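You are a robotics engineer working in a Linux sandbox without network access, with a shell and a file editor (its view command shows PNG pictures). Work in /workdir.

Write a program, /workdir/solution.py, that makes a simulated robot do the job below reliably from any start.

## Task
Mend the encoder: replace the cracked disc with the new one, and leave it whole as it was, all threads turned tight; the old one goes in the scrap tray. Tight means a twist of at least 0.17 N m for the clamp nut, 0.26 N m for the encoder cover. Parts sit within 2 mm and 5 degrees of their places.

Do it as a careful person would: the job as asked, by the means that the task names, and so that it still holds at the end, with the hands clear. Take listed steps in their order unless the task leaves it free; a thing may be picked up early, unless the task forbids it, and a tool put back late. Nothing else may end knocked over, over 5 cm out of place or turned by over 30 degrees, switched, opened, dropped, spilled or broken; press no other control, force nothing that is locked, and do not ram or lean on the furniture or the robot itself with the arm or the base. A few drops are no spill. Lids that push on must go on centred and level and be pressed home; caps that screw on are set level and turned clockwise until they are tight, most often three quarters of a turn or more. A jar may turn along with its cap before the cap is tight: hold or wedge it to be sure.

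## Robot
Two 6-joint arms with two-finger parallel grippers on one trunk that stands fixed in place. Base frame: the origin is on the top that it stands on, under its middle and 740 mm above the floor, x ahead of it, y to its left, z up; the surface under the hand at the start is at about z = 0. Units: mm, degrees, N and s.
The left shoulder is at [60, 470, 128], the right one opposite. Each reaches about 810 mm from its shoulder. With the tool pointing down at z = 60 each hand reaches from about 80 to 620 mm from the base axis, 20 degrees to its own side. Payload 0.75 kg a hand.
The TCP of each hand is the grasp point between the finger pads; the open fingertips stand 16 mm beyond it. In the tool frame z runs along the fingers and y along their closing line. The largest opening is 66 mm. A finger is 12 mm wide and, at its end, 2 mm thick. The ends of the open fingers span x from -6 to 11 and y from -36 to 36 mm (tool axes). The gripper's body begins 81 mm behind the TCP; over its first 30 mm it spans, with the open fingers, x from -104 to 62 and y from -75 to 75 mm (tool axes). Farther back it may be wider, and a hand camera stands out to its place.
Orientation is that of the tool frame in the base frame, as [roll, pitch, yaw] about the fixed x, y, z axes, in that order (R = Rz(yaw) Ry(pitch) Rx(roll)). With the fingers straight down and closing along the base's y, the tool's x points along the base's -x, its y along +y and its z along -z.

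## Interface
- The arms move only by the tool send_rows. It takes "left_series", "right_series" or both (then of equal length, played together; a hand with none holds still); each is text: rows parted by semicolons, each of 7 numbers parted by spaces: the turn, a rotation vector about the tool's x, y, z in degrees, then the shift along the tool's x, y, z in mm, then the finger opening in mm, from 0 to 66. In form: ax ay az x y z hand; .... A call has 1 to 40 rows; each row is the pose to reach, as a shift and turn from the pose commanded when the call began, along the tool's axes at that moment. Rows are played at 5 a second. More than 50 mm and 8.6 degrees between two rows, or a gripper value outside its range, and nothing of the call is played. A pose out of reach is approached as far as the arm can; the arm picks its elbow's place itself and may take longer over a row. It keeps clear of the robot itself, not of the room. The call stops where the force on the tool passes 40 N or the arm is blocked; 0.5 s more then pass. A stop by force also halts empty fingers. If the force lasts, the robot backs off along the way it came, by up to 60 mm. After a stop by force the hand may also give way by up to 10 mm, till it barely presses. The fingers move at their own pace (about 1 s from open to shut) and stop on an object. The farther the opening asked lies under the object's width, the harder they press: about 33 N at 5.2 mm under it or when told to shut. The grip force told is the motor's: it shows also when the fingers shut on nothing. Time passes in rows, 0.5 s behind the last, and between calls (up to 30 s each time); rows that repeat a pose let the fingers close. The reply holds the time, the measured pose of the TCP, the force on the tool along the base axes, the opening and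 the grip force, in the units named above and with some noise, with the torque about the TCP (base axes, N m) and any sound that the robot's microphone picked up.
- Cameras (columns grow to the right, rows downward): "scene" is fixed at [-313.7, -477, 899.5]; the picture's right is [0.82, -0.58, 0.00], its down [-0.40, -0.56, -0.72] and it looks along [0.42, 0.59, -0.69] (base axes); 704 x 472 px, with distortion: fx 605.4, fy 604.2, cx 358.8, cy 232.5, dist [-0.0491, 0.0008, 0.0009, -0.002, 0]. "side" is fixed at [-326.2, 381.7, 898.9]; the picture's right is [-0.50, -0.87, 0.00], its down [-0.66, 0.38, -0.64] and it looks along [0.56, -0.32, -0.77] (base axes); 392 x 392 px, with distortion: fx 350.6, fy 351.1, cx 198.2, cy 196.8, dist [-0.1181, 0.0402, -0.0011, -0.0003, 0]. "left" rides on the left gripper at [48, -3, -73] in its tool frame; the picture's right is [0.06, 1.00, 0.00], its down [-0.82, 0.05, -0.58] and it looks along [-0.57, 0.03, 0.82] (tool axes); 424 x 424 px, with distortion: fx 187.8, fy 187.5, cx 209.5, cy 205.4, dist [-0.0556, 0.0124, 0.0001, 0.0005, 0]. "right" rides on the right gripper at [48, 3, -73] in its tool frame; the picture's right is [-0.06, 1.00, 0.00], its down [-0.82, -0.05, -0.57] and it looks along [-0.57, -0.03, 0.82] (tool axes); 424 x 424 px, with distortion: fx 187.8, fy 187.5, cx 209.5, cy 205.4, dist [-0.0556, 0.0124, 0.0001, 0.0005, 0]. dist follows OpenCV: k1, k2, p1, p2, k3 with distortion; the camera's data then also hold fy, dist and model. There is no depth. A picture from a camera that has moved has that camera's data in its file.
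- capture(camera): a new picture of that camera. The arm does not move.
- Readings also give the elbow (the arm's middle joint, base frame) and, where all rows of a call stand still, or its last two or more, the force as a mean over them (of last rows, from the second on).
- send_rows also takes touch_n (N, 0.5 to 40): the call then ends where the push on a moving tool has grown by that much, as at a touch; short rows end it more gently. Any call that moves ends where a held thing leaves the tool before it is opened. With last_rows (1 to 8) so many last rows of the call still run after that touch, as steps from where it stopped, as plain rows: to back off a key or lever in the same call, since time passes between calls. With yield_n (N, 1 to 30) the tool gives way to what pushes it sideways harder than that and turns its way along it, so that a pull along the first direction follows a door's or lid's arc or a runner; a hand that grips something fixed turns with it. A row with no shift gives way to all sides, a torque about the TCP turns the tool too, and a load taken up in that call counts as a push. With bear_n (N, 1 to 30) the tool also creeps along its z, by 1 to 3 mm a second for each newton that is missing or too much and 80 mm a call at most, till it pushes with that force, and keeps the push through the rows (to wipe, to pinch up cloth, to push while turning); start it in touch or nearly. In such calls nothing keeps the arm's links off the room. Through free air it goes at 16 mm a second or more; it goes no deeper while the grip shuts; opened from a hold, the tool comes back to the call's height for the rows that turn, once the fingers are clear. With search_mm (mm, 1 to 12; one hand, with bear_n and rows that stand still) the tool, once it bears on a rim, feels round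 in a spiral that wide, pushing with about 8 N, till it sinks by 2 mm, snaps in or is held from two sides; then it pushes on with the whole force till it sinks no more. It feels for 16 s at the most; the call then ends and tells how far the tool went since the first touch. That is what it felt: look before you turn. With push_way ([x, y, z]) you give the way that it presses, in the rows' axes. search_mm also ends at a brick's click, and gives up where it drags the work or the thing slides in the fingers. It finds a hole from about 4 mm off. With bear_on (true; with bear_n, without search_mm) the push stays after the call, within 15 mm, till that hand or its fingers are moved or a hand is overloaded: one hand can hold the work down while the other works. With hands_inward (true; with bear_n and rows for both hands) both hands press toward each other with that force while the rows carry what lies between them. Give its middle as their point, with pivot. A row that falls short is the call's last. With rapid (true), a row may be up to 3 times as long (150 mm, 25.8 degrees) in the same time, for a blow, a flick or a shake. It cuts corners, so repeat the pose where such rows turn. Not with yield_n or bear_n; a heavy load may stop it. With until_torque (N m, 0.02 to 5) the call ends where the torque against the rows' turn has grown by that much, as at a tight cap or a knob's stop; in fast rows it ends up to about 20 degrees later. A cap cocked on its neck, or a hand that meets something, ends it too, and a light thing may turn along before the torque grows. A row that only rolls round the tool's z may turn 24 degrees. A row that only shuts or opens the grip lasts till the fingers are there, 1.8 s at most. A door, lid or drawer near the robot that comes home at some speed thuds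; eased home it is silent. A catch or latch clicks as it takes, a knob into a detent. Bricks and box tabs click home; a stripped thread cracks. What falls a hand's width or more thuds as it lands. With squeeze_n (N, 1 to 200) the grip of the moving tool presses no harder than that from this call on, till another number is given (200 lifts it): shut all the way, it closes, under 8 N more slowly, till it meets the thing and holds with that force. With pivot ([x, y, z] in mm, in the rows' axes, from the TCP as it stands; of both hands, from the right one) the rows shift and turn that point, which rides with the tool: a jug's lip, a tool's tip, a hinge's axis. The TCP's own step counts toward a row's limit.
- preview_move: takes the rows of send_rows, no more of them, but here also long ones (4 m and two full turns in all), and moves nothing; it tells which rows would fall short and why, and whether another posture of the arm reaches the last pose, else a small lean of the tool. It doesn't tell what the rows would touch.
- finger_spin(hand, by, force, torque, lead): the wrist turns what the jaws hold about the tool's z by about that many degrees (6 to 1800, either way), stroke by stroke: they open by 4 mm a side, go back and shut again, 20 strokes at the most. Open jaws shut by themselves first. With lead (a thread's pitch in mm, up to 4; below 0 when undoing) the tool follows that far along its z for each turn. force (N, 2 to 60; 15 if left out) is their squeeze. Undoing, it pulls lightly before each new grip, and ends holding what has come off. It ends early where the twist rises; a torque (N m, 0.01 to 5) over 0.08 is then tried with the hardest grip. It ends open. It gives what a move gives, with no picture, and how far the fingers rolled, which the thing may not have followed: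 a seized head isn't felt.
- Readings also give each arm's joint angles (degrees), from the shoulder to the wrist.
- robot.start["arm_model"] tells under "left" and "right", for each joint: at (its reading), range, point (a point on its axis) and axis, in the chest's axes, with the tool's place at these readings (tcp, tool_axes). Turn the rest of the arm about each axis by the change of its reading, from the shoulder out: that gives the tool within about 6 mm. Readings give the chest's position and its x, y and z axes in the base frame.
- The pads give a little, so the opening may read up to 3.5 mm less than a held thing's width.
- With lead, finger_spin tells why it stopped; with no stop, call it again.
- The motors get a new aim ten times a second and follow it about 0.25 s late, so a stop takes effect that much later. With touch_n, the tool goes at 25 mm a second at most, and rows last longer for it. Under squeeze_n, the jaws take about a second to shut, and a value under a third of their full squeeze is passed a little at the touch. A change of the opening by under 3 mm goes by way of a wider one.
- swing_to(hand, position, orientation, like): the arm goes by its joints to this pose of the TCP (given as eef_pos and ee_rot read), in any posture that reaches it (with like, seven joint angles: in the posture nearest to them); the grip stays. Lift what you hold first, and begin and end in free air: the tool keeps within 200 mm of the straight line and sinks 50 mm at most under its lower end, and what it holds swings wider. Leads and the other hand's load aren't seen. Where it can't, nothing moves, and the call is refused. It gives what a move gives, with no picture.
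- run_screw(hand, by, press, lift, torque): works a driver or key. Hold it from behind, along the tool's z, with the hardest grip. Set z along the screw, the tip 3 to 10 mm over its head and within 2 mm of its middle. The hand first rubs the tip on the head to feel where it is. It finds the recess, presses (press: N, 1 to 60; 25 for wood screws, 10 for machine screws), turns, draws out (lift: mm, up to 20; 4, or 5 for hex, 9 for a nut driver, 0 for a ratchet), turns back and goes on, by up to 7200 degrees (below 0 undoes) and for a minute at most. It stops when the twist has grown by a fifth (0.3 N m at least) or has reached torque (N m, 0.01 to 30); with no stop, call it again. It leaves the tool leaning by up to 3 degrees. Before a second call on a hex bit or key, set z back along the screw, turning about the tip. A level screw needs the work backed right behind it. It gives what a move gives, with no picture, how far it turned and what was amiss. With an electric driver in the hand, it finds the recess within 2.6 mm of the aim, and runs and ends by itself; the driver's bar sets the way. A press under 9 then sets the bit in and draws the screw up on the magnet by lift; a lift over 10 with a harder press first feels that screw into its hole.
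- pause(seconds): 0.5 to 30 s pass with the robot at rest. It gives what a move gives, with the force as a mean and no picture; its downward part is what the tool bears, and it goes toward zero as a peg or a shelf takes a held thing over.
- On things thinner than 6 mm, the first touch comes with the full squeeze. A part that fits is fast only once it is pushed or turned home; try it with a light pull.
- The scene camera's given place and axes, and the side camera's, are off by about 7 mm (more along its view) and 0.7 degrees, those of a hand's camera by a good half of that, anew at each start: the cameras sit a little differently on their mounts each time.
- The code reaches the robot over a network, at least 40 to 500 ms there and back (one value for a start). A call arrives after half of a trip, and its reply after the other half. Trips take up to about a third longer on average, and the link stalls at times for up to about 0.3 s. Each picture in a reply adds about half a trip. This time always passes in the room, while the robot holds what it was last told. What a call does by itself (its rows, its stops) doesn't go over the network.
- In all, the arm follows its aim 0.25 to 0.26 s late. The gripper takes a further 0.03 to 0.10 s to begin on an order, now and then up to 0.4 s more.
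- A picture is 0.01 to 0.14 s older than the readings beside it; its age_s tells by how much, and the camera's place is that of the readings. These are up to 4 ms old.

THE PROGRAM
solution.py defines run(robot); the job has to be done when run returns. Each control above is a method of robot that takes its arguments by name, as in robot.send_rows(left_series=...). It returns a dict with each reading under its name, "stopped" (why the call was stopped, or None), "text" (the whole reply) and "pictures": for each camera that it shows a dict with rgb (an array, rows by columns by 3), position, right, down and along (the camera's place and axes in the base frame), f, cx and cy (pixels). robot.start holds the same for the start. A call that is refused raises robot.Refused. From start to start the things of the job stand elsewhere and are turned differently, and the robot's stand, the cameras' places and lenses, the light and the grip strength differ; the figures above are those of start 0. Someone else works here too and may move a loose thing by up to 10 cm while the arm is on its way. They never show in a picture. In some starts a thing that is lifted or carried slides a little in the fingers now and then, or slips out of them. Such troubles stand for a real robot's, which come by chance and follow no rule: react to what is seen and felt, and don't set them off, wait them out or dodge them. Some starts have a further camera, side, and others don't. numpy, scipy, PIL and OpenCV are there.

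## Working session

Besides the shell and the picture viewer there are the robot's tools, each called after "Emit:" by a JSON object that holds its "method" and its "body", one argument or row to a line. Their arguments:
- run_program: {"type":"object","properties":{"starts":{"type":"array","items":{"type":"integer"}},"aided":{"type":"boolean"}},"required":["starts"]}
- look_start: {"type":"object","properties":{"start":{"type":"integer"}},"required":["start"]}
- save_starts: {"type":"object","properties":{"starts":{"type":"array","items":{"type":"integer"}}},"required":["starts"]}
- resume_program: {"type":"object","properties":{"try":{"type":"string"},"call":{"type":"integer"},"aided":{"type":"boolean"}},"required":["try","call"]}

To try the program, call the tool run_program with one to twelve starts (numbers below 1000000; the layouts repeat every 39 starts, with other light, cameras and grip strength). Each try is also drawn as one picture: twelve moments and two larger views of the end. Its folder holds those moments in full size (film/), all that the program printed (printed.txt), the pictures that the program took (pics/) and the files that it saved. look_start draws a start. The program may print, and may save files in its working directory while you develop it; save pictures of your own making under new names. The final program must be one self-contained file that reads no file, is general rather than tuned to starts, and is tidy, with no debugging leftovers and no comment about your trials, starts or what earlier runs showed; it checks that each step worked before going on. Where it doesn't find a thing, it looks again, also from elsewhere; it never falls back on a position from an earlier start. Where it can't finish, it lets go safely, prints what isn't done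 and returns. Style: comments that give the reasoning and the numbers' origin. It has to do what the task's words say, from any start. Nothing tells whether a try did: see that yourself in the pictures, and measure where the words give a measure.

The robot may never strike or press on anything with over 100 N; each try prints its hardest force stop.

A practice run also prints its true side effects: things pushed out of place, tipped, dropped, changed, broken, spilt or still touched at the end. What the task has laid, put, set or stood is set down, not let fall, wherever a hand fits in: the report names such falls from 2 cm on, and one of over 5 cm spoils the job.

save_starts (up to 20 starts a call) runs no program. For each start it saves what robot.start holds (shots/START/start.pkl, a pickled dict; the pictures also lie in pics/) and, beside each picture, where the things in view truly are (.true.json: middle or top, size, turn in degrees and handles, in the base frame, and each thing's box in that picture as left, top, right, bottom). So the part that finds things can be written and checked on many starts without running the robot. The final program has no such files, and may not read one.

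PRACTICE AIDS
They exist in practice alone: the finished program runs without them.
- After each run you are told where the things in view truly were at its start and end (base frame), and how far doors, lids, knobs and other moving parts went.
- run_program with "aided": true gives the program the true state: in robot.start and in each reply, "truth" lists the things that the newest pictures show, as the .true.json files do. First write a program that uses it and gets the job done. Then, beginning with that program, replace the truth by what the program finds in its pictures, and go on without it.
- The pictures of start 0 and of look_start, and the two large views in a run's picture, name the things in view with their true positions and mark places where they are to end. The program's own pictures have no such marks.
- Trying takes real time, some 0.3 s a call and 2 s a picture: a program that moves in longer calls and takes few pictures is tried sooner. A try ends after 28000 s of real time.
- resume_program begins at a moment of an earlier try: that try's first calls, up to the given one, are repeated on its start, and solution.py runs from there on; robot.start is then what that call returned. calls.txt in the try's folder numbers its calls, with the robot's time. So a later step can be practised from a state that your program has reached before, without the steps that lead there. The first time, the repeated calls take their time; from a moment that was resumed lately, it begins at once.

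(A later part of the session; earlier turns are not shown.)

View /tmp/m.png

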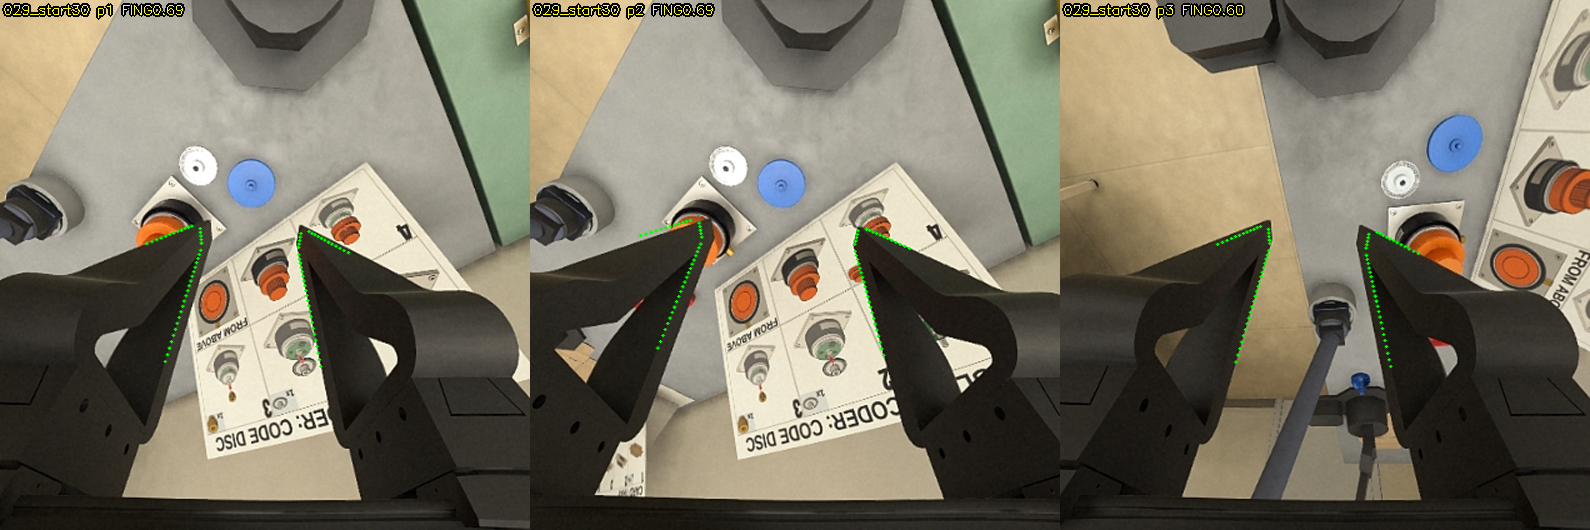

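```bash
cd /workdir; ls; ls runs | tail -20; wc -l src/*; cat src/5_arm.py
```

```text
dev
pics
runs
shots
solution.py
src
start0
028_start22
028_start23
028_start24
028_start25
028_start26
028_start27
028_start28
028_start29
029_start2
029_start30
029_start31
029_start32
029_start33
029_start34
029_start35
029_start36
029_start37
029_start38
029_start4
029_start5
   90 src/1_geometry.py
  166 src/2_shapes.py
  173 src/3_vision.py
  114 src/4_table.py
  314 src/5_arm.py
  317 src/6_scene.py
  387 src/7_job.py
 1561 total
# --------------------------------------------------------------------- arm

JOINTS = [0, 1, 3, 4, 5, 6]  # the third of the seven readings is no joint
# Friction lets each joint rest this far behind its command, as measured with
# small moves to and fro: up to 4 mm at the tool, each way.
PLAY = np.array([0.3, 0.52, 0.48, 0.12, 0.17, 0.3])
TRAVEL_HEIGHT = 170  # the open hand and the smaller parts pass 35 mm over the closed encoder
TRAVEL_REACH = 500   # farther out, the tool can't point down at that height
MAST_ROOM = 155      # the hand swings 110 mm wide; the mast, at the origin, takes 28
FLIP = turn(x=180)   # from a part's axes to those of a tool that points down on it


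def off_mast(place, room=MAST_ROOM):
    """A place on the table's plane, pushed out from the mast if it lies too near."""
    return place * max(1, room / norm(place))


class Arm:
    """The left arm, moved to true poses in spite of friction and wrong readings."""

    def __init__(self, robot):
        self.robot = robot
        start, model = robot.start, robot.start["arm_model"]["left"]
        chest = pose(start["chest position"], np.array(start["chest axes"]).T)
        self.pivots = apply(chest, model["point"])[JOINTS]
        self.axes = unit(np.array(model["axis"])[JOINTS] @ chest[:3, :3].T)
        self.limits = np.array(model["range"])[JOINTS]
        self.base = self.pivots[0, :2]
        self.first_joints = np.array(model["at"])[JOINTS]
        self.first_pose = read_pose(start, "left")
        self.joints = self.first_joints.copy()  # as read
        self.offsets = np.zeros(6)              # true less read
        self.slack = np.zeros(6)                # commanded less read
        self.told_mount = inv(self.first_pose) @ View(start["pictures"]["left"]).pose
        self.mount = self.told_mount            # the camera in tool axes
        self.opening = 66.0                     # as commanded
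        self.width = start["left_gripper_width"]
        self.holding = None

    def forward(self, joints):
        """The tool's pose, and its change (mm, degrees) per degree of each joint."""
        chain, axes, pivots = np.eye(4), [], []
        for axis, pivot, turned in zip(self.axes, self.pivots,
                                       rotation(self.axes * (joints - self.first_joints)[:, None])):
            axes.append(chain[:3, :3] @ axis)
            pivots.append(apply(chain, pivot))
            chain = chain @ pose(pivot - turned @ pivot, turned)
        tool = chain @ self.first_pose
        return tool, np.c_[np.radians(np.cross(axes, tool[:3, 3] - pivots)), axes].T

    def inverse(self, goal, joints):
        """Newton's steps from these joints to the goal; None if it isn't reached."""
        for _ in range(40):
            tool, slope = self.forward(joints)
            miss = np.r_[goal[:3, 3] - tool[:3, 3], rotvec(goal[:3, :3] @ tool[:3, :3].T)]
            if abs(miss).max() < 0.01:
                return joints
            step = np.linalg.lstsq(slope, miss, rcond=1e-4)[0]
            joints = joints + step / max(1, abs(step).max() / 20)
        return None

    def solve(self, goal):
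        """The readings at which the tool truly is at the goal, or None."""
        bearing = heading(goal[:2, 3] - self.base)
        roll = (heading(goal[:2, 0]) - bearing) % 360 - 180
        # Start from the usual posture: elbow up, tool down.
        joints = self.inverse(goal, np.array([-bearing, 0, 100, 0, 80, roll]))
        if joints is None:
            return None
        joints = joints - self.offsets
        inside = (joints > self.limits[:, 0] + 2) & (joints < self.limits[:, 1] - 2)
        return joints if inside.all() else None

    @property
    def tool(self):
        return self.forward(self.joints + self.offsets)[0]

    @property
    def roll_now(self):
        return self.joints[5] + self.offsets[5]

    def facing(self, frame, roll):
        """The upright frame, spun so that a tool over it has its wrist at `roll`."""
        return untwisted(frame, turn(z=heading(frame[:2, 3] - self.base) + 180 + roll))

    def note(self, reading, near, asked=0.0):
        """Take in a pose reading; what was asked for and not done is slack.

        The pose is read more finely than the joints, which only tell the posture.
        """
        joints = self.inverse(reading, near)
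        if joints is None:
            raise Trouble("the arm's reading fits no posture")
        self.slack = np.clip(self.slack + asked - (joints - self.joints), -PLAY, PLAY)
        self.joints = joints

    def send(self, series, asked=0.0, **stops):
        reply = self.robot.send_rows(left_series=series, **stops)
        self.note(read_pose(reply, "left"), np.array(reply["left_joint angles"])[JOINTS], asked)
        self.width = reply["left_gripper_width"]
        # The pads give by up to 3.5 mm; anything less is no longer the part.
        if self.holding and self.width < self.holding.width - 5:
            part, self.holding = self.holding, None
            raise Slipped(f"the {part.name} slipped out of the fingers")
        return reply

    def path(self, start, end, shares):
        """Joints at these shares of a way that arcs round the arm's base, clear of the mast."""
        ends = [self.forward(joints + self.offsets)[0][:3, 3] for joints in (start, end)]
        polar = np.array([(norm(p[:2] - self.base), heading(p[:2] - self.base), p[2],
                           min(norm(p[:2]), MAST_ROOM)) for p in ends])
        path = []
        for share in shares:
            rough = start + share * (end - start) + self.offsets
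            radius, bearing, z, room = polar[0] + share * (polar[1] - polar[0])
            place = off_mast(self.base + radius * rotation((0, 0, bearing))[:2, 0], room)
            exact = self.inverse(pose((*place, z), self.forward(rough)[0][:3, :3]), rough)
            path.append((rough if exact is None else exact) - self.offsets)
        return path

    def go(self, goal, pace=30, **stops):
        """One move, of up to `pace` mm a row. Returns why it stopped, if it did."""
        end = self.solve(goal)
        if end is None:
            raise Trouble("the arm can't reach there")
        between = inv(self.tool) @ goal
        # Easing in and out makes the fastest row 1.5 times the mean one.
        count = min(38, 1 + int(1.5 * max(norm(between[:3, 3]) / pace,
                                          abs(end - self.joints)[[0, 3, 4, 5]].sum() / 7)))
        shares = np.arange(1, count + 1) / count
        if not stops:
            shares = shares ** 2 * (3 - 2 * shares)
        # Each joint's command leads by its play, on the side it moves to. The
        # lead builds up over the first tenth of a degree, so noise doesn't flip it.
        start = self.joints + self.slack
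        last, slack, commands = self.joints, self.slack, []
        for joints in self.path(self.joints, end, shares):
            last, slack = joints, np.clip(slack + 8 * (joints - last), -PLAY, PLAY)
            commands.append(joints + slack)
        back = inv(self.forward(start)[0])
        steps = [back @ self.forward(command)[0] for command in commands]
        # Two rows of rest let the arm catch up before the reading.
        return self.send(as_series(steps + 2 * steps[-1:], self.opening),
                         commands[-1] - start, **stops)["stopped"]

    def move(self, goal, within=6.0):
        """Move through free air, and again until the tool is within so many mm.

        The joints stick and slip, so each try ends about 1 mm off, at random.
        """
        for _ in range(10):
            miss = inv(goal) @ self.tool
            if (norm(miss[:2, 3]) < within and abs(miss[2, 3]) < within + 0.7
                    and tilt(miss) < 1.2 and abs(heading(miss[:, 0])) < 5):
                break
            stopped = self.go(goal)
            if stopped or norm(goal[:3, 3] - self.tool[:3, 3]) > 25:
                raise Trouble(f"the arm was held up: {stopped or 'it is in its own way'}")

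    def lower(self, goal, beyond=0.0):
        """Creep to the goal and so far below it, or to a touch on the way there."""
        touch = 8
        for _ in range(8):
            before = self.tool[2, 3]
            if not self.go(shift(z=-beyond) @ goal, pace=4, touch_n=touch):
                return
            # Friction alone can pass for a touch. Then the next try gets on; far out,
            # where friction shows as up to 10 N, it may need a higher mark for that.
            stalled = before - self.tool[2, 3] < 1
            if stalled and (touch > 8 or self.tool[2, 3] - goal[2, 3] < 5):
                return
            touch = 14 if stalled else 8

    def feel_down(self):
        """Bear on with 8 N, circling by up to 3 mm, till the held part sinks no more."""
        self.send(as_series(2 * [np.eye(4)], self.opening), bear_n=8, search_mm=3)
        self.slack = np.zeros(6)

    def overhead(self, tool):
        """The nearest pose at the height for travel where the wrist can roll freely."""
        place = tool[:2, 3]
        for _ in range(3):
            out = off_mast(place) - self.base
            place = self.base + out * min(1, TRAVEL_REACH / norm(out))
        # The cover hangs lowest, and may slide by 20 mm more before it is lost.
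        height = TRAVEL_HEIGHT + 20 * (self.holding is COVER)
        return pose((*place, max(tool[2, 3], height)), tool[:3, :3])

    def travel(self, goal):
        """Go up, across and down; a short way needs no detour."""
        end = self.solve(goal)
        if end is None:
            raise Trouble("the arm can't reach there")
        if norm(goal[:2, 3] - self.tool[:2, 3]) > 25 or abs(end[5] - self.joints[5]) > 25:
            self.move(self.overhead(self.tool))
            if abs(end[5] - self.joints[5]) > 60:
                self.roll(end[5] - self.joints[5])
            self.move(self.overhead(goal))
        self.move(goal)

    def reaches(self, above, goal):
        """Whether the arm gets from overhead to both poses, clear of the robot itself."""
        # The goal may yet turn out to lie some mm lower, or nearer to the arm's foot.
        nearer = shift(*8 * unit(self.base - goal[:2, 3]), -4) @ goal
        stations = [self.solve(tool) for tool in
                    (self.overhead(self.tool), self.overhead(above), above, goal, nearer)]
        if any(joints is None for joints in stations):
            return False
        path = stations[:1] + self.path(*stations[:2], (0.25, 0.5, 0.75, 1)) + stations[2:]
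        back = inv(self.forward(self.joints + self.slack)[0])
        series = as_series([back @ self.forward(joints)[0] for joints in path], self.opening)
        try:
            return "fall short" not in self.robot.preview_move(left_series=series)["text"]
        except self.robot.Refused:
            return False

    def roll(self, angle, rise=0.0, rest=0, **stops):
        """Turn the wrist alone; above 0 is anticlockwise as seen from above.

        Rows of rest at the end make the reading of the torque a mean.
        """
        count = int(np.ceil(abs(angle) / 20))
        shares = np.minimum(np.arange(1, count + rest + 1) / count, 1)
        series = ";".join(f"0 0 {-angle * share:.3f} 0 0 {-rise * share:.3f} {self.opening}"
                          for share in shares)
        asked = np.linalg.lstsq(self.forward(self.joints)[1], [0, 0, rise, 0, 0, 0], rcond=1e-4)[0]
        return self.send(series, asked + (0, 0, 0, 0, 0, angle), **stops)

    def open(self, opening):
        self.holding, self.opening = None, opening
        self.send(as_series(2 * [np.eye(4)], opening))

    def close_on(self, part):
        """Shut with the full grip, and check that what is held is as wide as the part."""
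        self.opening = 0.0
        for _ in range(2):  # the gripper now and then starts late
            self.send(as_series(3 * [np.eye(4)], 0))
            if self.width < part.width + 1.5:
                break
        if not -4 < self.width - part.width < 2.5:
            raise Trouble(f"the fingers missed the {part.name}")
        self.holding = part

    def look(self):
        """A picture of the hand camera, with the joints at which it was taken."""
        view = View(self.robot.capture(camera="left")["pictures"]["left"])
        self.note(view.pose @ inv(self.told_mount), self.joints)
        view.joints = self.joints
        view.pose = self.tool @ self.mount
        view.mask_fingers(self.tool, self.width)
        return view

    def find_mount(self):
        """Find how the camera sits on the hand, from the fingers in its pictures.

        It is told to about 4 mm and 0.4 degrees. With wide and with narrow
        jaws, the fingers stand against different backgrounds.
        """
        fits = []
        for opening in 40, 66:
            self.open(opening)
            view = View(self.robot.capture(camera="left")["pictures"]["left"])
            view.pose = self.told_mount
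            fits.append(locate(view, finger_shape(self.width), [np.eye(4)], (10, 9, 12),
                               (5, 5, 5, 0.4, 0.4, 0.4)))
        good = [tool for tool, match in fits if match > 0.75]
        if good:
            mean = pose(np.mean([tool[:3, 3] for tool in good], 0),
                        rotation(np.mean([rotvec(tool[:3, :3]) for tool in good], 0)))
            self.mount = inv(mean) @ self.told_mount
        return bool(good)

    def calibrate(self, sightings):
        """Fit the joints' offsets to views of the encoder; returns its pose.

        A sighting is the joints as read and the encoder's pose in the camera.
        The encoder stands level, on the table, and the same for every view.
        """
        def stand(values):
            return shift(*values[6:9]) @ turn(z=values[9])

        def misses(values):
            result = []
            for joints, seen in sightings:
                camera = self.forward(joints + values[:6])[0] @ self.mount
                miss = inv(stand(values)) @ camera @ seen
                # A fit is good to about 1/300 of its distance and 0.3 degrees.
                result += [apply(miss, (0, 0, 60)) - (0, 0, 60), rotvec(miss[:3, :3])]
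                result[-2:] = result[-2] * 300 / norm(seen[:3, 3]), result[-1] / 0.3
            # The tool is read 2 to 6 degrees wrong, mostly at the light wrist joints.
            return np.concatenate(result + [values[:6] / (1, 1, 1, 2, 2, 4), values[8:9] / 3])

        joints, seen = sightings[-1]
        first = self.forward(joints + self.offsets)[0] @ self.mount @ seen
        values = least_squares(misses, np.r_[self.offsets, first[:3, 3], heading(first[:, 0])],
                               loss="soft_l1").x
        self.offsets = values[:6]
        return stand(values)


def park_right_arm(robot):
    """Move the right hand to its own side, if it hangs over the left one's work."""
    for _ in range(3):
        reply = robot.pause(seconds=0.5)
        tool = read_pose(reply, "right")
        if tool[1, 3] < -250:
            return
        # Stretched across, it can only rise as it draws in toward its shoulder.
        places = np.linspace(tool[:3, 3], (230, -380, 300), 25)[1:]
        steps = [inv(tool) @ pose(place, tool[:3, :3]) for place in places]
        robot.send_rows(right_series=as_series(steps, np.clip(reply["right_gripper_width"], 0, 66)))
    raise Trouble("the right arm doesn't get out of the way")
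```

```bash
cd /workdir; cat src/1_geometry.py src/2_shapes.py src/3_vision.py
```

```text
"""Replace the cracked code disc of the angle encoder, with the left arm.

The cover and the clamp nut are unscrewed and set aside, the old disc goes into
the scrap tray, the new one onto the shaft, and nut and cover are screwed tight.

The arm's readings are millimetres and degrees off, and the bores forgive about
2 mm. So each step is steered by the hand camera: outlines of known size are
fitted to the edges in its pictures, which gives the pose of the encoder, of a
part on the table, and of a part between the fingers.

Lengths are in mm, angles in degrees, poses are 4 x 4 matrices in the base
frame. A part's own frame has its origin in the middle of its foot, z up.
"""
from dataclasses import dataclass

import cv2
import numpy as np
from numpy.linalg import inv, norm
from scipy.optimize import least_squares
from scipy.spatial.transform import Rotation


class Trouble(Exception):
    """A step did not come out as it should."""


class Slipped(Trouble):
    """The held part has left the fingers."""


# ---------------------------------------------------------------- geometry

def pose(place=(0, 0, 0), axes=np.eye(3)):
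    result = np.eye(4)
    result[:3, :3], result[:3, 3] = axes, place
    return result


def rotation(vector):
    return Rotation.from_rotvec(vector, degrees=True).as_matrix()


def rotvec(axes):
    return Rotation.from_matrix(axes).as_rotvec(degrees=True)


def shift(x=0.0, y=0.0, z=0.0):
    return pose((x, y, z))


def turn(x=0.0, y=0.0, z=0.0):
    return pose(axes=rotation((x, y, z)))


def apply(frame, points):
    return np.asarray(points, float) @ frame[:3, :3].T + frame[:3, 3]


def unit(vectors):
    return vectors / np.maximum(norm(vectors, axis=-1, keepdims=True), 1e-9)


def heading(vector):
    return np.degrees(np.arctan2(vector[1], vector[0]))


def tilt(frame):
    """The angle between a frame's z and that of the frame it is given in."""
    return np.degrees(np.arccos(np.clip(frame[2, 2], -1, 1)))


def untwisted(frame, like):
    """A round part's frame, spun about its own z to lie closest to `like`."""
    between = frame[:3, :3].T @ like[:3, :3]
    return frame @ turn(z=heading([between[0, 0] + between[1, 1],
                                   between[1, 0] - between[0, 1]]))


def read_pose(reply, hand):
    axes = Rotation.from_euler("xyz", reply[hand + "_ee_rot"], degrees=True)
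    return pose(reply[hand + "_eef_pos"], axes.as_matrix())


def as_series(steps, opening):
    """Poses relative to the start of a call, as the text that the arm takes."""
    return ";".join(" ".join(f"{value:.3f}" for value in
                             (*rotvec(step[:3, :3]), *step[:3, 3], opening))
                    for step in steps)


# ------------------------------------------------------------------ shapes

# An edge is looked for in one of two layers of a picture: its brightness, or
# red less blue, in which the orange cover and the brass nut stand out.
LIGHT, WARM = 0, 1


@dataclass(frozen=True)
class Shape:
    """A thing's edges, and the cylinders of it that hide what lies behind.

    Each edge ends with its layer and a sign: +1 where the layer is higher on
    the inner side, -1 where it is lower, 0 where that depends on the light.
    """
    solids: tuple = ()  # radius, foot, top
    rings: tuple = ()   # radius, height, ...
    walls: tuple = ()   # radius, foot, top, ...: a cylinder's two sides as seen
    lines: tuple = ()   # one end, other end, outward direction, ...

    def carrying(self, other, height):
        """This shape with a round one standing on its axis."""
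        return Shape(
            self.solids + tuple((r, a + height, b + height) for r, a, b in other.solids),
            self.rings + tuple((r, z + height, *rest) for r, z, *rest in other.rings),
            self.walls + tuple((r, a + height, b + height, *rest)
                               for r, a, b, *rest in other.walls),
            self.lines)

    def hides(self, points, eye, margin):
        """Which lines of sight pass through the solids, grown by `margin`."""
        sight = eye - points
        rise = np.where(abs(sight[:, 2]) < 1e-6, 1e-6, sight[:, 2])
        nearest = -(points[:, :2] * sight[:, :2]).sum(1) / ((sight[:, :2] ** 2).sum(1) + 1e-9)
        hidden = np.zeros(len(points), bool)
        for radius, foot, top in self.solids:
            ends = (np.array([[foot - margin], [top + margin]]) - points[:, 2]) / rise
            first, last = np.clip(np.sort(ends, 0), 0, 1)
            at = points + np.clip(nearest, first, last)[:, None] * sight
            hidden |= (last > first) & (norm(at[:, :2], axis=1) < radius + margin)
        return hidden

    def outline(self, eye, gap):
        """Points `gap` apart on the edges that `eye` sees.

        Columns: place (3), along the edge (3), outward (3), layer, sign.
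        """
        rows = []

        def add(points, along, outward, *kind):
            rows.append(np.hstack([points] + [np.broadcast_to(v, (len(points), np.shape(v)[-1]))
                                              for v in (along, outward, kind)]))

        def add_line(a, b, outward, *kind):
            a, b = np.array(a, float), np.array(b, float)
            seen_length = norm(np.cross(b - a, unit(eye - a)))
            add(np.linspace(a, b, int(seen_length / gap) + 3)[1:-1], unit(b - a), outward, *kind)

        for radius, z, *kind in self.rings:
            angles = np.linspace(0, 2 * np.pi, max(16, int(2 * np.pi * radius / gap)), False)
            outward = np.c_[np.cos(angles), np.sin(angles), 0 * angles]
            add(radius * outward + (0, 0, z), np.cross((0, 0, 1), outward), outward, *kind)
        for radius, foot, top, *kind in self.walls:
            if norm(eye[:2]) > 1.1 * radius:
                spread = np.degrees(np.arccos(radius / norm(eye[:2])))
                for angle in heading(eye) - spread, heading(eye) + spread:
                    outward = rotation((0, 0, angle))[:, 0]
                    add_line(radius * outward + (0, 0, foot), radius * outward + (0, 0, top),
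                             outward, *kind)
        for line in self.lines:
            add_line(*line)
        edges = np.vstack(rows)
        return edges[~self.hides(edges[:, :3], eye, -0.2)]


# The sizes below are measured on the things themselves, from pictures taken
# all round them; the cover's 79 mm and the disc's 60 mm set the scale.
PLATE = 62.2  # half the side of the encoder's base plate
HOUSING = Shape(  # plate, black body with its lip, bright flange
    solids=((48.9, 5.7, 44.7), (49.9, 40, 44.7), (42.8, 44.7, 53.5)),
    rings=((48.9, 5.7, LIGHT, -1), (49.9, 44.7, LIGHT, -1),
           (42.8, 44.7, LIGHT, 1), (42.8, 53.5, LIGHT, 1)),
    walls=((48.9, 5.7, 40, LIGHT, -1),),
    lines=tuple((*apply(turn(z=side), [(PLATE, -PLATE, 5.7), (PLATE, PLATE, 5.7), (1, 0, 0)]),
                 LIGHT, 1) for side in (0, 90, 180, 270)))
BOARD = Shape(solids=((35, 53.5, 63), (4, 63, 100)))  # cover's thread with the board, shaft
COVER_SHAPE = Shape(  # skirt and knob
    solids=((39.5, 0, 25.8), (23.7, 25.8, 56)),
    rings=((39.5, 0.3, WARM, 1), (39.5, 25.8, WARM, 1), (23.7, 56, WARM, 1)),
    walls=((39.5, 0, 25.8, WARM, 1), (23.7, 25.8, 56, WARM, 1)))
NUT_SHAPE = Shape(  # knurled head on a narrow collar, and both ends of the bore
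    solids=((7, 0, 8.2), (12, 8.2, 19)),
    rings=((12, 19, WARM, 1), (12, 8.2, WARM, 1), (4.55, 19, LIGHT, -1),
           (7, 0, WARM, 1), (4.55, 0, LIGHT, -1)),
    walls=((12, 8.2, 19, WARM, 1), (7, 0, 8.2, WARM, 1)))
NEW_DISC_SHAPE = Shape(  # white rim, both ends of the dark slits, hub and bore
    solids=((30, 0, 3), (10.5, 3, 16)),
    rings=((30, 3, LIGHT, 1), (28.8, 3, LIGHT, -1), (22.4, 3, LIGHT, 1),
           (10.5, 16, LIGHT, 0), (4.5, 16, LIGHT, -1)))
OLD_DISC_SHAPE = Shape(  # the same, but brown round its grey hub
    solids=NEW_DISC_SHAPE.solids,
    rings=((30, 3, WARM, 0), (22.4, 3, WARM, 1), (10.5, 3, WARM, -1),
           (10.5, 16, LIGHT, 0), (4.5, 16, LIGHT, -1)))

# A finger's outline as its camera sees it, in tool axes, with y counted from
# the pad: up the front ridge, the two corners of the tip, up the back edge.
FINGER = np.array([(12.65, 12.0, -8.1), (8.0, 2.0, 15.6), (8.0, 0.1, 15.6),
                   (-1.7, 0.0, 15.1), (-18.2, 4.5, -28.9)])
TIP = 15.5  # how far the tips stand beyond the TCP
PAD_MIDDLE = 3.0  # the tips' middle lies this far off the roll axis, along x


def finger_corners(opening):
    return [(FINGER + (0, opening / 2, 0)) * (1, side, 1) for side in (1, -1)]


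def finger_shape(opening):
    lines = []
    for corners in finger_corners(opening):
        inward = (0, -np.sign(corners[0, 1]), 0)
        lines += [(corners[0], corners[1], (1, 0, 0), LIGHT, -1),
                  (corners[2], corners[3], inward, LIGHT, -1),
                  (corners[3], corners[4], inward, LIGHT, -1)]
    return Shape(lines=tuple(lines))


@dataclass(frozen=True)
class Part:
    name: str
    shape: Shape
    width: float        # across the place where it is gripped
    grip: float         # the TCP's height over its foot when it is gripped
    waist: float        # the height over its foot at which the pads then press
    seat: float         # its foot's height over the table when it is home
    entry: float        # its foot's height where it first meets shaft or thread
    loose: float        # its foot's height when it has slid on as far as it goes
    pitch: float = 0.0
    tight: float = 0.0  # N m, from the task
    warm: bool = True   # orange, brass or brown, as against white

    @property
    def threaded(self):
        return self.pitch > 0

    @property
    def radius(self):
        return max(radius for radius, _, _ in self.shape.solids)

    @property
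    def height(self):
        return max(top for _, _, top in self.shape.solids)

    @property
    def opening(self):
        """Leaves 8 mm of air a side, and keeps the tips within a disc's rim."""
        return min(self.width + 16, 66)


# The grips leave the tips 7 mm over the cover's shoulder, 3 mm over the nut's
# foot and 3 mm over a disc's face, so that they drag on nothing.
COVER = Part("cover", COVER_SHAPE, 47.4, 48.5, 44.5, 54, 62, 58.7, pitch=1.5, tight=0.26)
NUT = Part("clamp nut", NUT_SHAPE, 24, 18.5, 13.6, 84, 98, 91.7, pitch=1.25, tight=0.17)
OLD_DISC = Part("old disc", OLD_DISC_SHAPE, 21, 21.5, 11, 68, 98, 68)
NEW_DISC = Part("new disc", NEW_DISC_SHAPE, 21, 21.5, 11, 68, 98, 68, warm=False)
CLOSED_ENCODER = HOUSING.carrying(COVER_SHAPE, COVER.seat)


# ------------------------------------------------------ poses from pictures

class View:
    """A picture with its camera. `pose` is the camera's, and may be bettered."""

    def __init__(self, picture):
        rgb = np.asarray(picture["rgb"], np.float32)
        # The exposure differs, so the bulk of the picture is brought to one level.
        self.rgb = rgb * (150 / max(float(np.percentile(rgb.mean(2), 65)), 30))
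        self.layers = [cv2.GaussianBlur(layer, (0, 0), 0.6) for layer in
                       (self.rgb.mean(2), self.rgb[..., 0] - self.rgb[..., 2])]
        self.focal = np.array([picture["f"], picture.get("fy", picture["f"])])
        self.centre = np.array([picture["cx"], picture["cy"]])
        self.dist = picture.get("dist", (0, 0, 0, 0, 0))
        axes = np.array([picture["right"], picture["down"], picture["along"]]).T
        self.pose = pose(picture["position"], Rotation.from_matrix(axes).as_matrix())
        self.open = np.zeros(rgb.shape[:2], np.float32)  # 1 where the room shows
        self.open[3:-3, 3:-3] = 1

    def project(self, points):
        local = (points - self.pose[:3, 3]) @ self.pose[:3, :3]
        # Far outside the picture the lens formula folds back, hence the clip.
        x, y = (np.clip(local[..., k] / np.maximum(local[..., 2], 1e-3), -2, 2) for k in (0, 1))
        k1, k2, p1, p2, k3 = self.dist
        r2 = x * x + y * y
        scale = 1 + r2 * (k1 + r2 * (k2 + r2 * k3))
        return np.stack([x * scale + 2 * p1 * x * y + p2 * (r2 + 2 * x * x),
                         y * scale + p1 * (r2 + 2 * y * y) + 2 * p2 * x * y],
                        -1) * self.focal + self.centre

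    def pixel_size(self, frame):
        return norm(frame[:3, 3] - self.pose[:3, 3]) / self.focal[0]

    def mask(self, shape, frame):
        """Blank out what a round thing hides."""
        circle = rotation(np.outer(np.arange(0, 360, 15), (0, 0, 1)))[:, :, 0]
        for radius, foot, top in shape.solids:
            ends = np.vstack([(radius + 2) * circle + (0, 0, z) for z in (foot, top)])
            pixels = np.int32(self.project(apply(frame, ends)))
            cv2.fillConvexPoly(self.open, cv2.convexHull(pixels), 0)

    def mask_fingers(self, tool, opening):
        """Blank out a wedge from each fingertip to the picture's border."""
        for corners in finger_corners(opening):
            wedge = self.project(apply(tool, corners))
            wedge[0] += 20 * (wedge[0] - wedge[1])
            wedge[4] += 20 * (wedge[4] - wedge[3])
            wedge = [np.round(wedge).astype(np.int32)]
            cv2.fillPoly(self.open, wedge, 0)
            cv2.polylines(self.open, wedge, True, 0, 6)


def sample(image, pixels):
    flat = np.ascontiguousarray(pixels, np.float32).reshape(len(pixels), -1, 2)
    values = cv2.remap(image, flat, None, cv2.INTER_LINEAR, borderMode=cv2.BORDER_REPLICATE)
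    return values.reshape(pixels.shape[:-1] + image.shape[2:])


def sample_layers(view, edges, pixels):
    """Each edge point's own layer at its pixels (points x ... x 2)."""
    values = np.zeros(pixels.shape[:-1])
    for number, layer in enumerate(view.layers):
        own = edges[:, 9] == number
        if own.any():
            values[own] = sample(layer, pixels[own])
    return values


def signed(fall, edges):
    return np.where(edges[:, 10:] == 0, abs(fall), fall * edges[:, 10:])


def seen_edges(view, shape, frame, covered_by, gap):
    """The outline in sight, `gap` pixels apart, with its pixels and normals."""
    eye = view.pose[:3, 3]
    edges = shape.outline(apply(inv(frame), eye), gap * view.pixel_size(frame))
    for other, at in covered_by:
        edges = edges[~other.hides(apply(inv(at) @ frame, edges[:, :3]), apply(inv(at), eye), 1.5)]
    pixels, along, outward = (view.project(apply(frame, edges[:, :3] + nudge))
                              for nudge in (0, 0.1 * edges[:, 3:6], 0.1 * edges[:, 6:9]))
    normals = unit(along - pixels)[:, ::-1] * (1, -1)
    normals[((outward - pixels) * normals).sum(1) < 0] *= -1
    return edges, pixels, normals


def scan(view, shape, frame, span, axes, covered_by):
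    """Shift the shape over a grid of +-span along axes, to where most edges show."""
    edges, _, normals = seen_edges(view, shape, frame, covered_by, 5)
    if len(edges) < 8:
        return frame
    # Steps of 1.3 pixels cannot jump an edge; a shift along z shows less.
    steps = 1.3 * view.pixel_size(frame) * np.array([1, 1, 2.5])
    lines = [step * np.arange(-(far // step), far // step + 1) for far, step in zip(span, steps)]
    shifts = np.stack(np.meshgrid(*lines), -1).reshape(-1, 3) @ axes.T
    pixels = view.project(apply(frame, edges[:, :3])[:, None] + shifts)
    across = 1.5 * normals[:, None]
    fall = np.maximum(signed(sample_layers(view, edges, pixels - across)
                             - sample_layers(view, edges, pixels + across), edges), 0)
    # Each point's say levels off, so a few hard edges don't outvote the rest.
    score = (fall / (fall + 25) * sample(view.open, pixels)).sum(0)
    return shift(*shifts[score.argmax()]) @ frame


def nearest_edges(view, edges, pixels, normals, reach):
    """How far along its normal each point finds an edge, and how strong a one."""
    offsets = np.arange(-reach - 1.5, reach + 1.6, 0.5)
    # Averaging along the edge blurs the disc's slits into one dark band.
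    beside = np.array([-1.5, -0.5, 0.5, 1.5])[:, None] * (normals[:, ::-1] * (1, -1))[:, None]
    lines = pixels[:, None] + offsets[:, None] * normals[:, None]
    profile = sample_layers(view, edges, lines[:, :, None] + beside[:, None]).mean(2)
    fall = signed(profile[:, :-4] - profile[:, 4:], edges)
    before, here, after, offsets = fall[:, :-2], fall[:, 1:-1], fall[:, 2:], offsets[3:-3]
    strength = np.where((here >= before) & (here > after), np.maximum(here, 0), 0)
    best = np.arange(len(edges)), (strength ** 0.5 * (1 - 0.4 * (offsets / reach) ** 2)).argmax(1)
    # The top of the parabola through three samples gives fractions of a pixel.
    fine = 0.25 * (before - after) / np.minimum(before - 2 * here + after, -1e-6)
    return offsets[best[1]] + np.clip(fine[best], -0.25, 0.25), strength[best]


def refine(view, shape, frame, expected, doubt, axes, covered_by):
    """Pull the outline onto the picture's edges, held to the expected pose.

    Returns the pose, and the share of the outline that then lies on an edge.
    """
    hold = np.array(doubt, float) ** -2
    for reach in 4, 3, 2, 2, 1.5:
        edges, pixels, normals = seen_edges(view, shape, frame, covered_by, 2.4)
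        shown = sample(view.open, pixels) > 0.5 if len(edges) else np.zeros(0, bool)
        if shown.sum() < 20:
            return frame, 0.0
        edges, pixels, normals = edges[shown], pixels[shown], normals[shown]
        offsets, strength = nearest_edges(view, edges, pixels, normals, reach)
        found = pixels + offsets[:, None] * normals
        for step in range(4):
            points = apply(frame, edges[:, :3])
            pixels = view.project(points)
            miss = ((found - pixels) * normals).sum(1)
            by_shift = np.stack([((view.project(points + 0.1 * axis) - pixels) * normals).sum(1)
                                 for axis in axes.T], 1) / 0.1
            by_turn = np.radians(np.cross((points - frame[:3, 3]) @ axes, by_shift))
            slope = np.c_[by_shift, by_turn]
            # Faint edges may be grain, and far ones some other thing's.
            tolerance = max(0.4, 0.3 * reach * 0.8 ** step)
            weight = 2 * np.clip((strength - 5) / 25, 0, 1) / (1 + (miss / tolerance) ** 2) ** 2
            astray = np.r_[(expected[:3, 3] - frame[:3, 3]) @ axes,
                           rotvec(expected[:3, :3] @ frame[:3, :3].T) @ axes]
            change = np.linalg.solve(slope.T @ (slope * weight[:, None]) + np.diag(hold),
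                                     slope.T @ (weight * miss) + hold * astray)
            frame = pose(frame[:3, 3] + axes @ change[:3],
                         rotation(axes @ change[3:]) @ frame[:3, :3])
    return frame, float(np.mean((abs(miss) < 0.8) & (strength > 8)))


def locate(view, shape, guesses, span, doubt, axes=np.eye(3), covered_by=()):
    """The best fit from any of the guesses, the first being the expected pose.

    `span` is how far to search and `doubt` how unsure that pose is (three
    shifts, three turns), both along `axes`. Returns the pose and its match.
    """
    return max((refine(view, shape, scan(view, shape, guess, span, axes, covered_by),
                       guesses[0], doubt, axes, covered_by) for guess in guesses),
               key=lambda fit: fit[1])


def looks_warm(view, part, frame):
    """Whether a ring on the part is coloured; a highlight may bleach some of it."""
    radius, z = (0.35 * part.width, part.waist) if part.threaded else (17, 3)
    ring = [apply(frame @ turn(z=angle), (radius, 0, z)) for angle in range(0, 360, 10)]
    pixels = view.project(np.array(ring))
    light, warm = (sample(layer, pixels) for layer in view.layers)
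    return np.percentile(warm / (light + 10), 85) > 0.42
```

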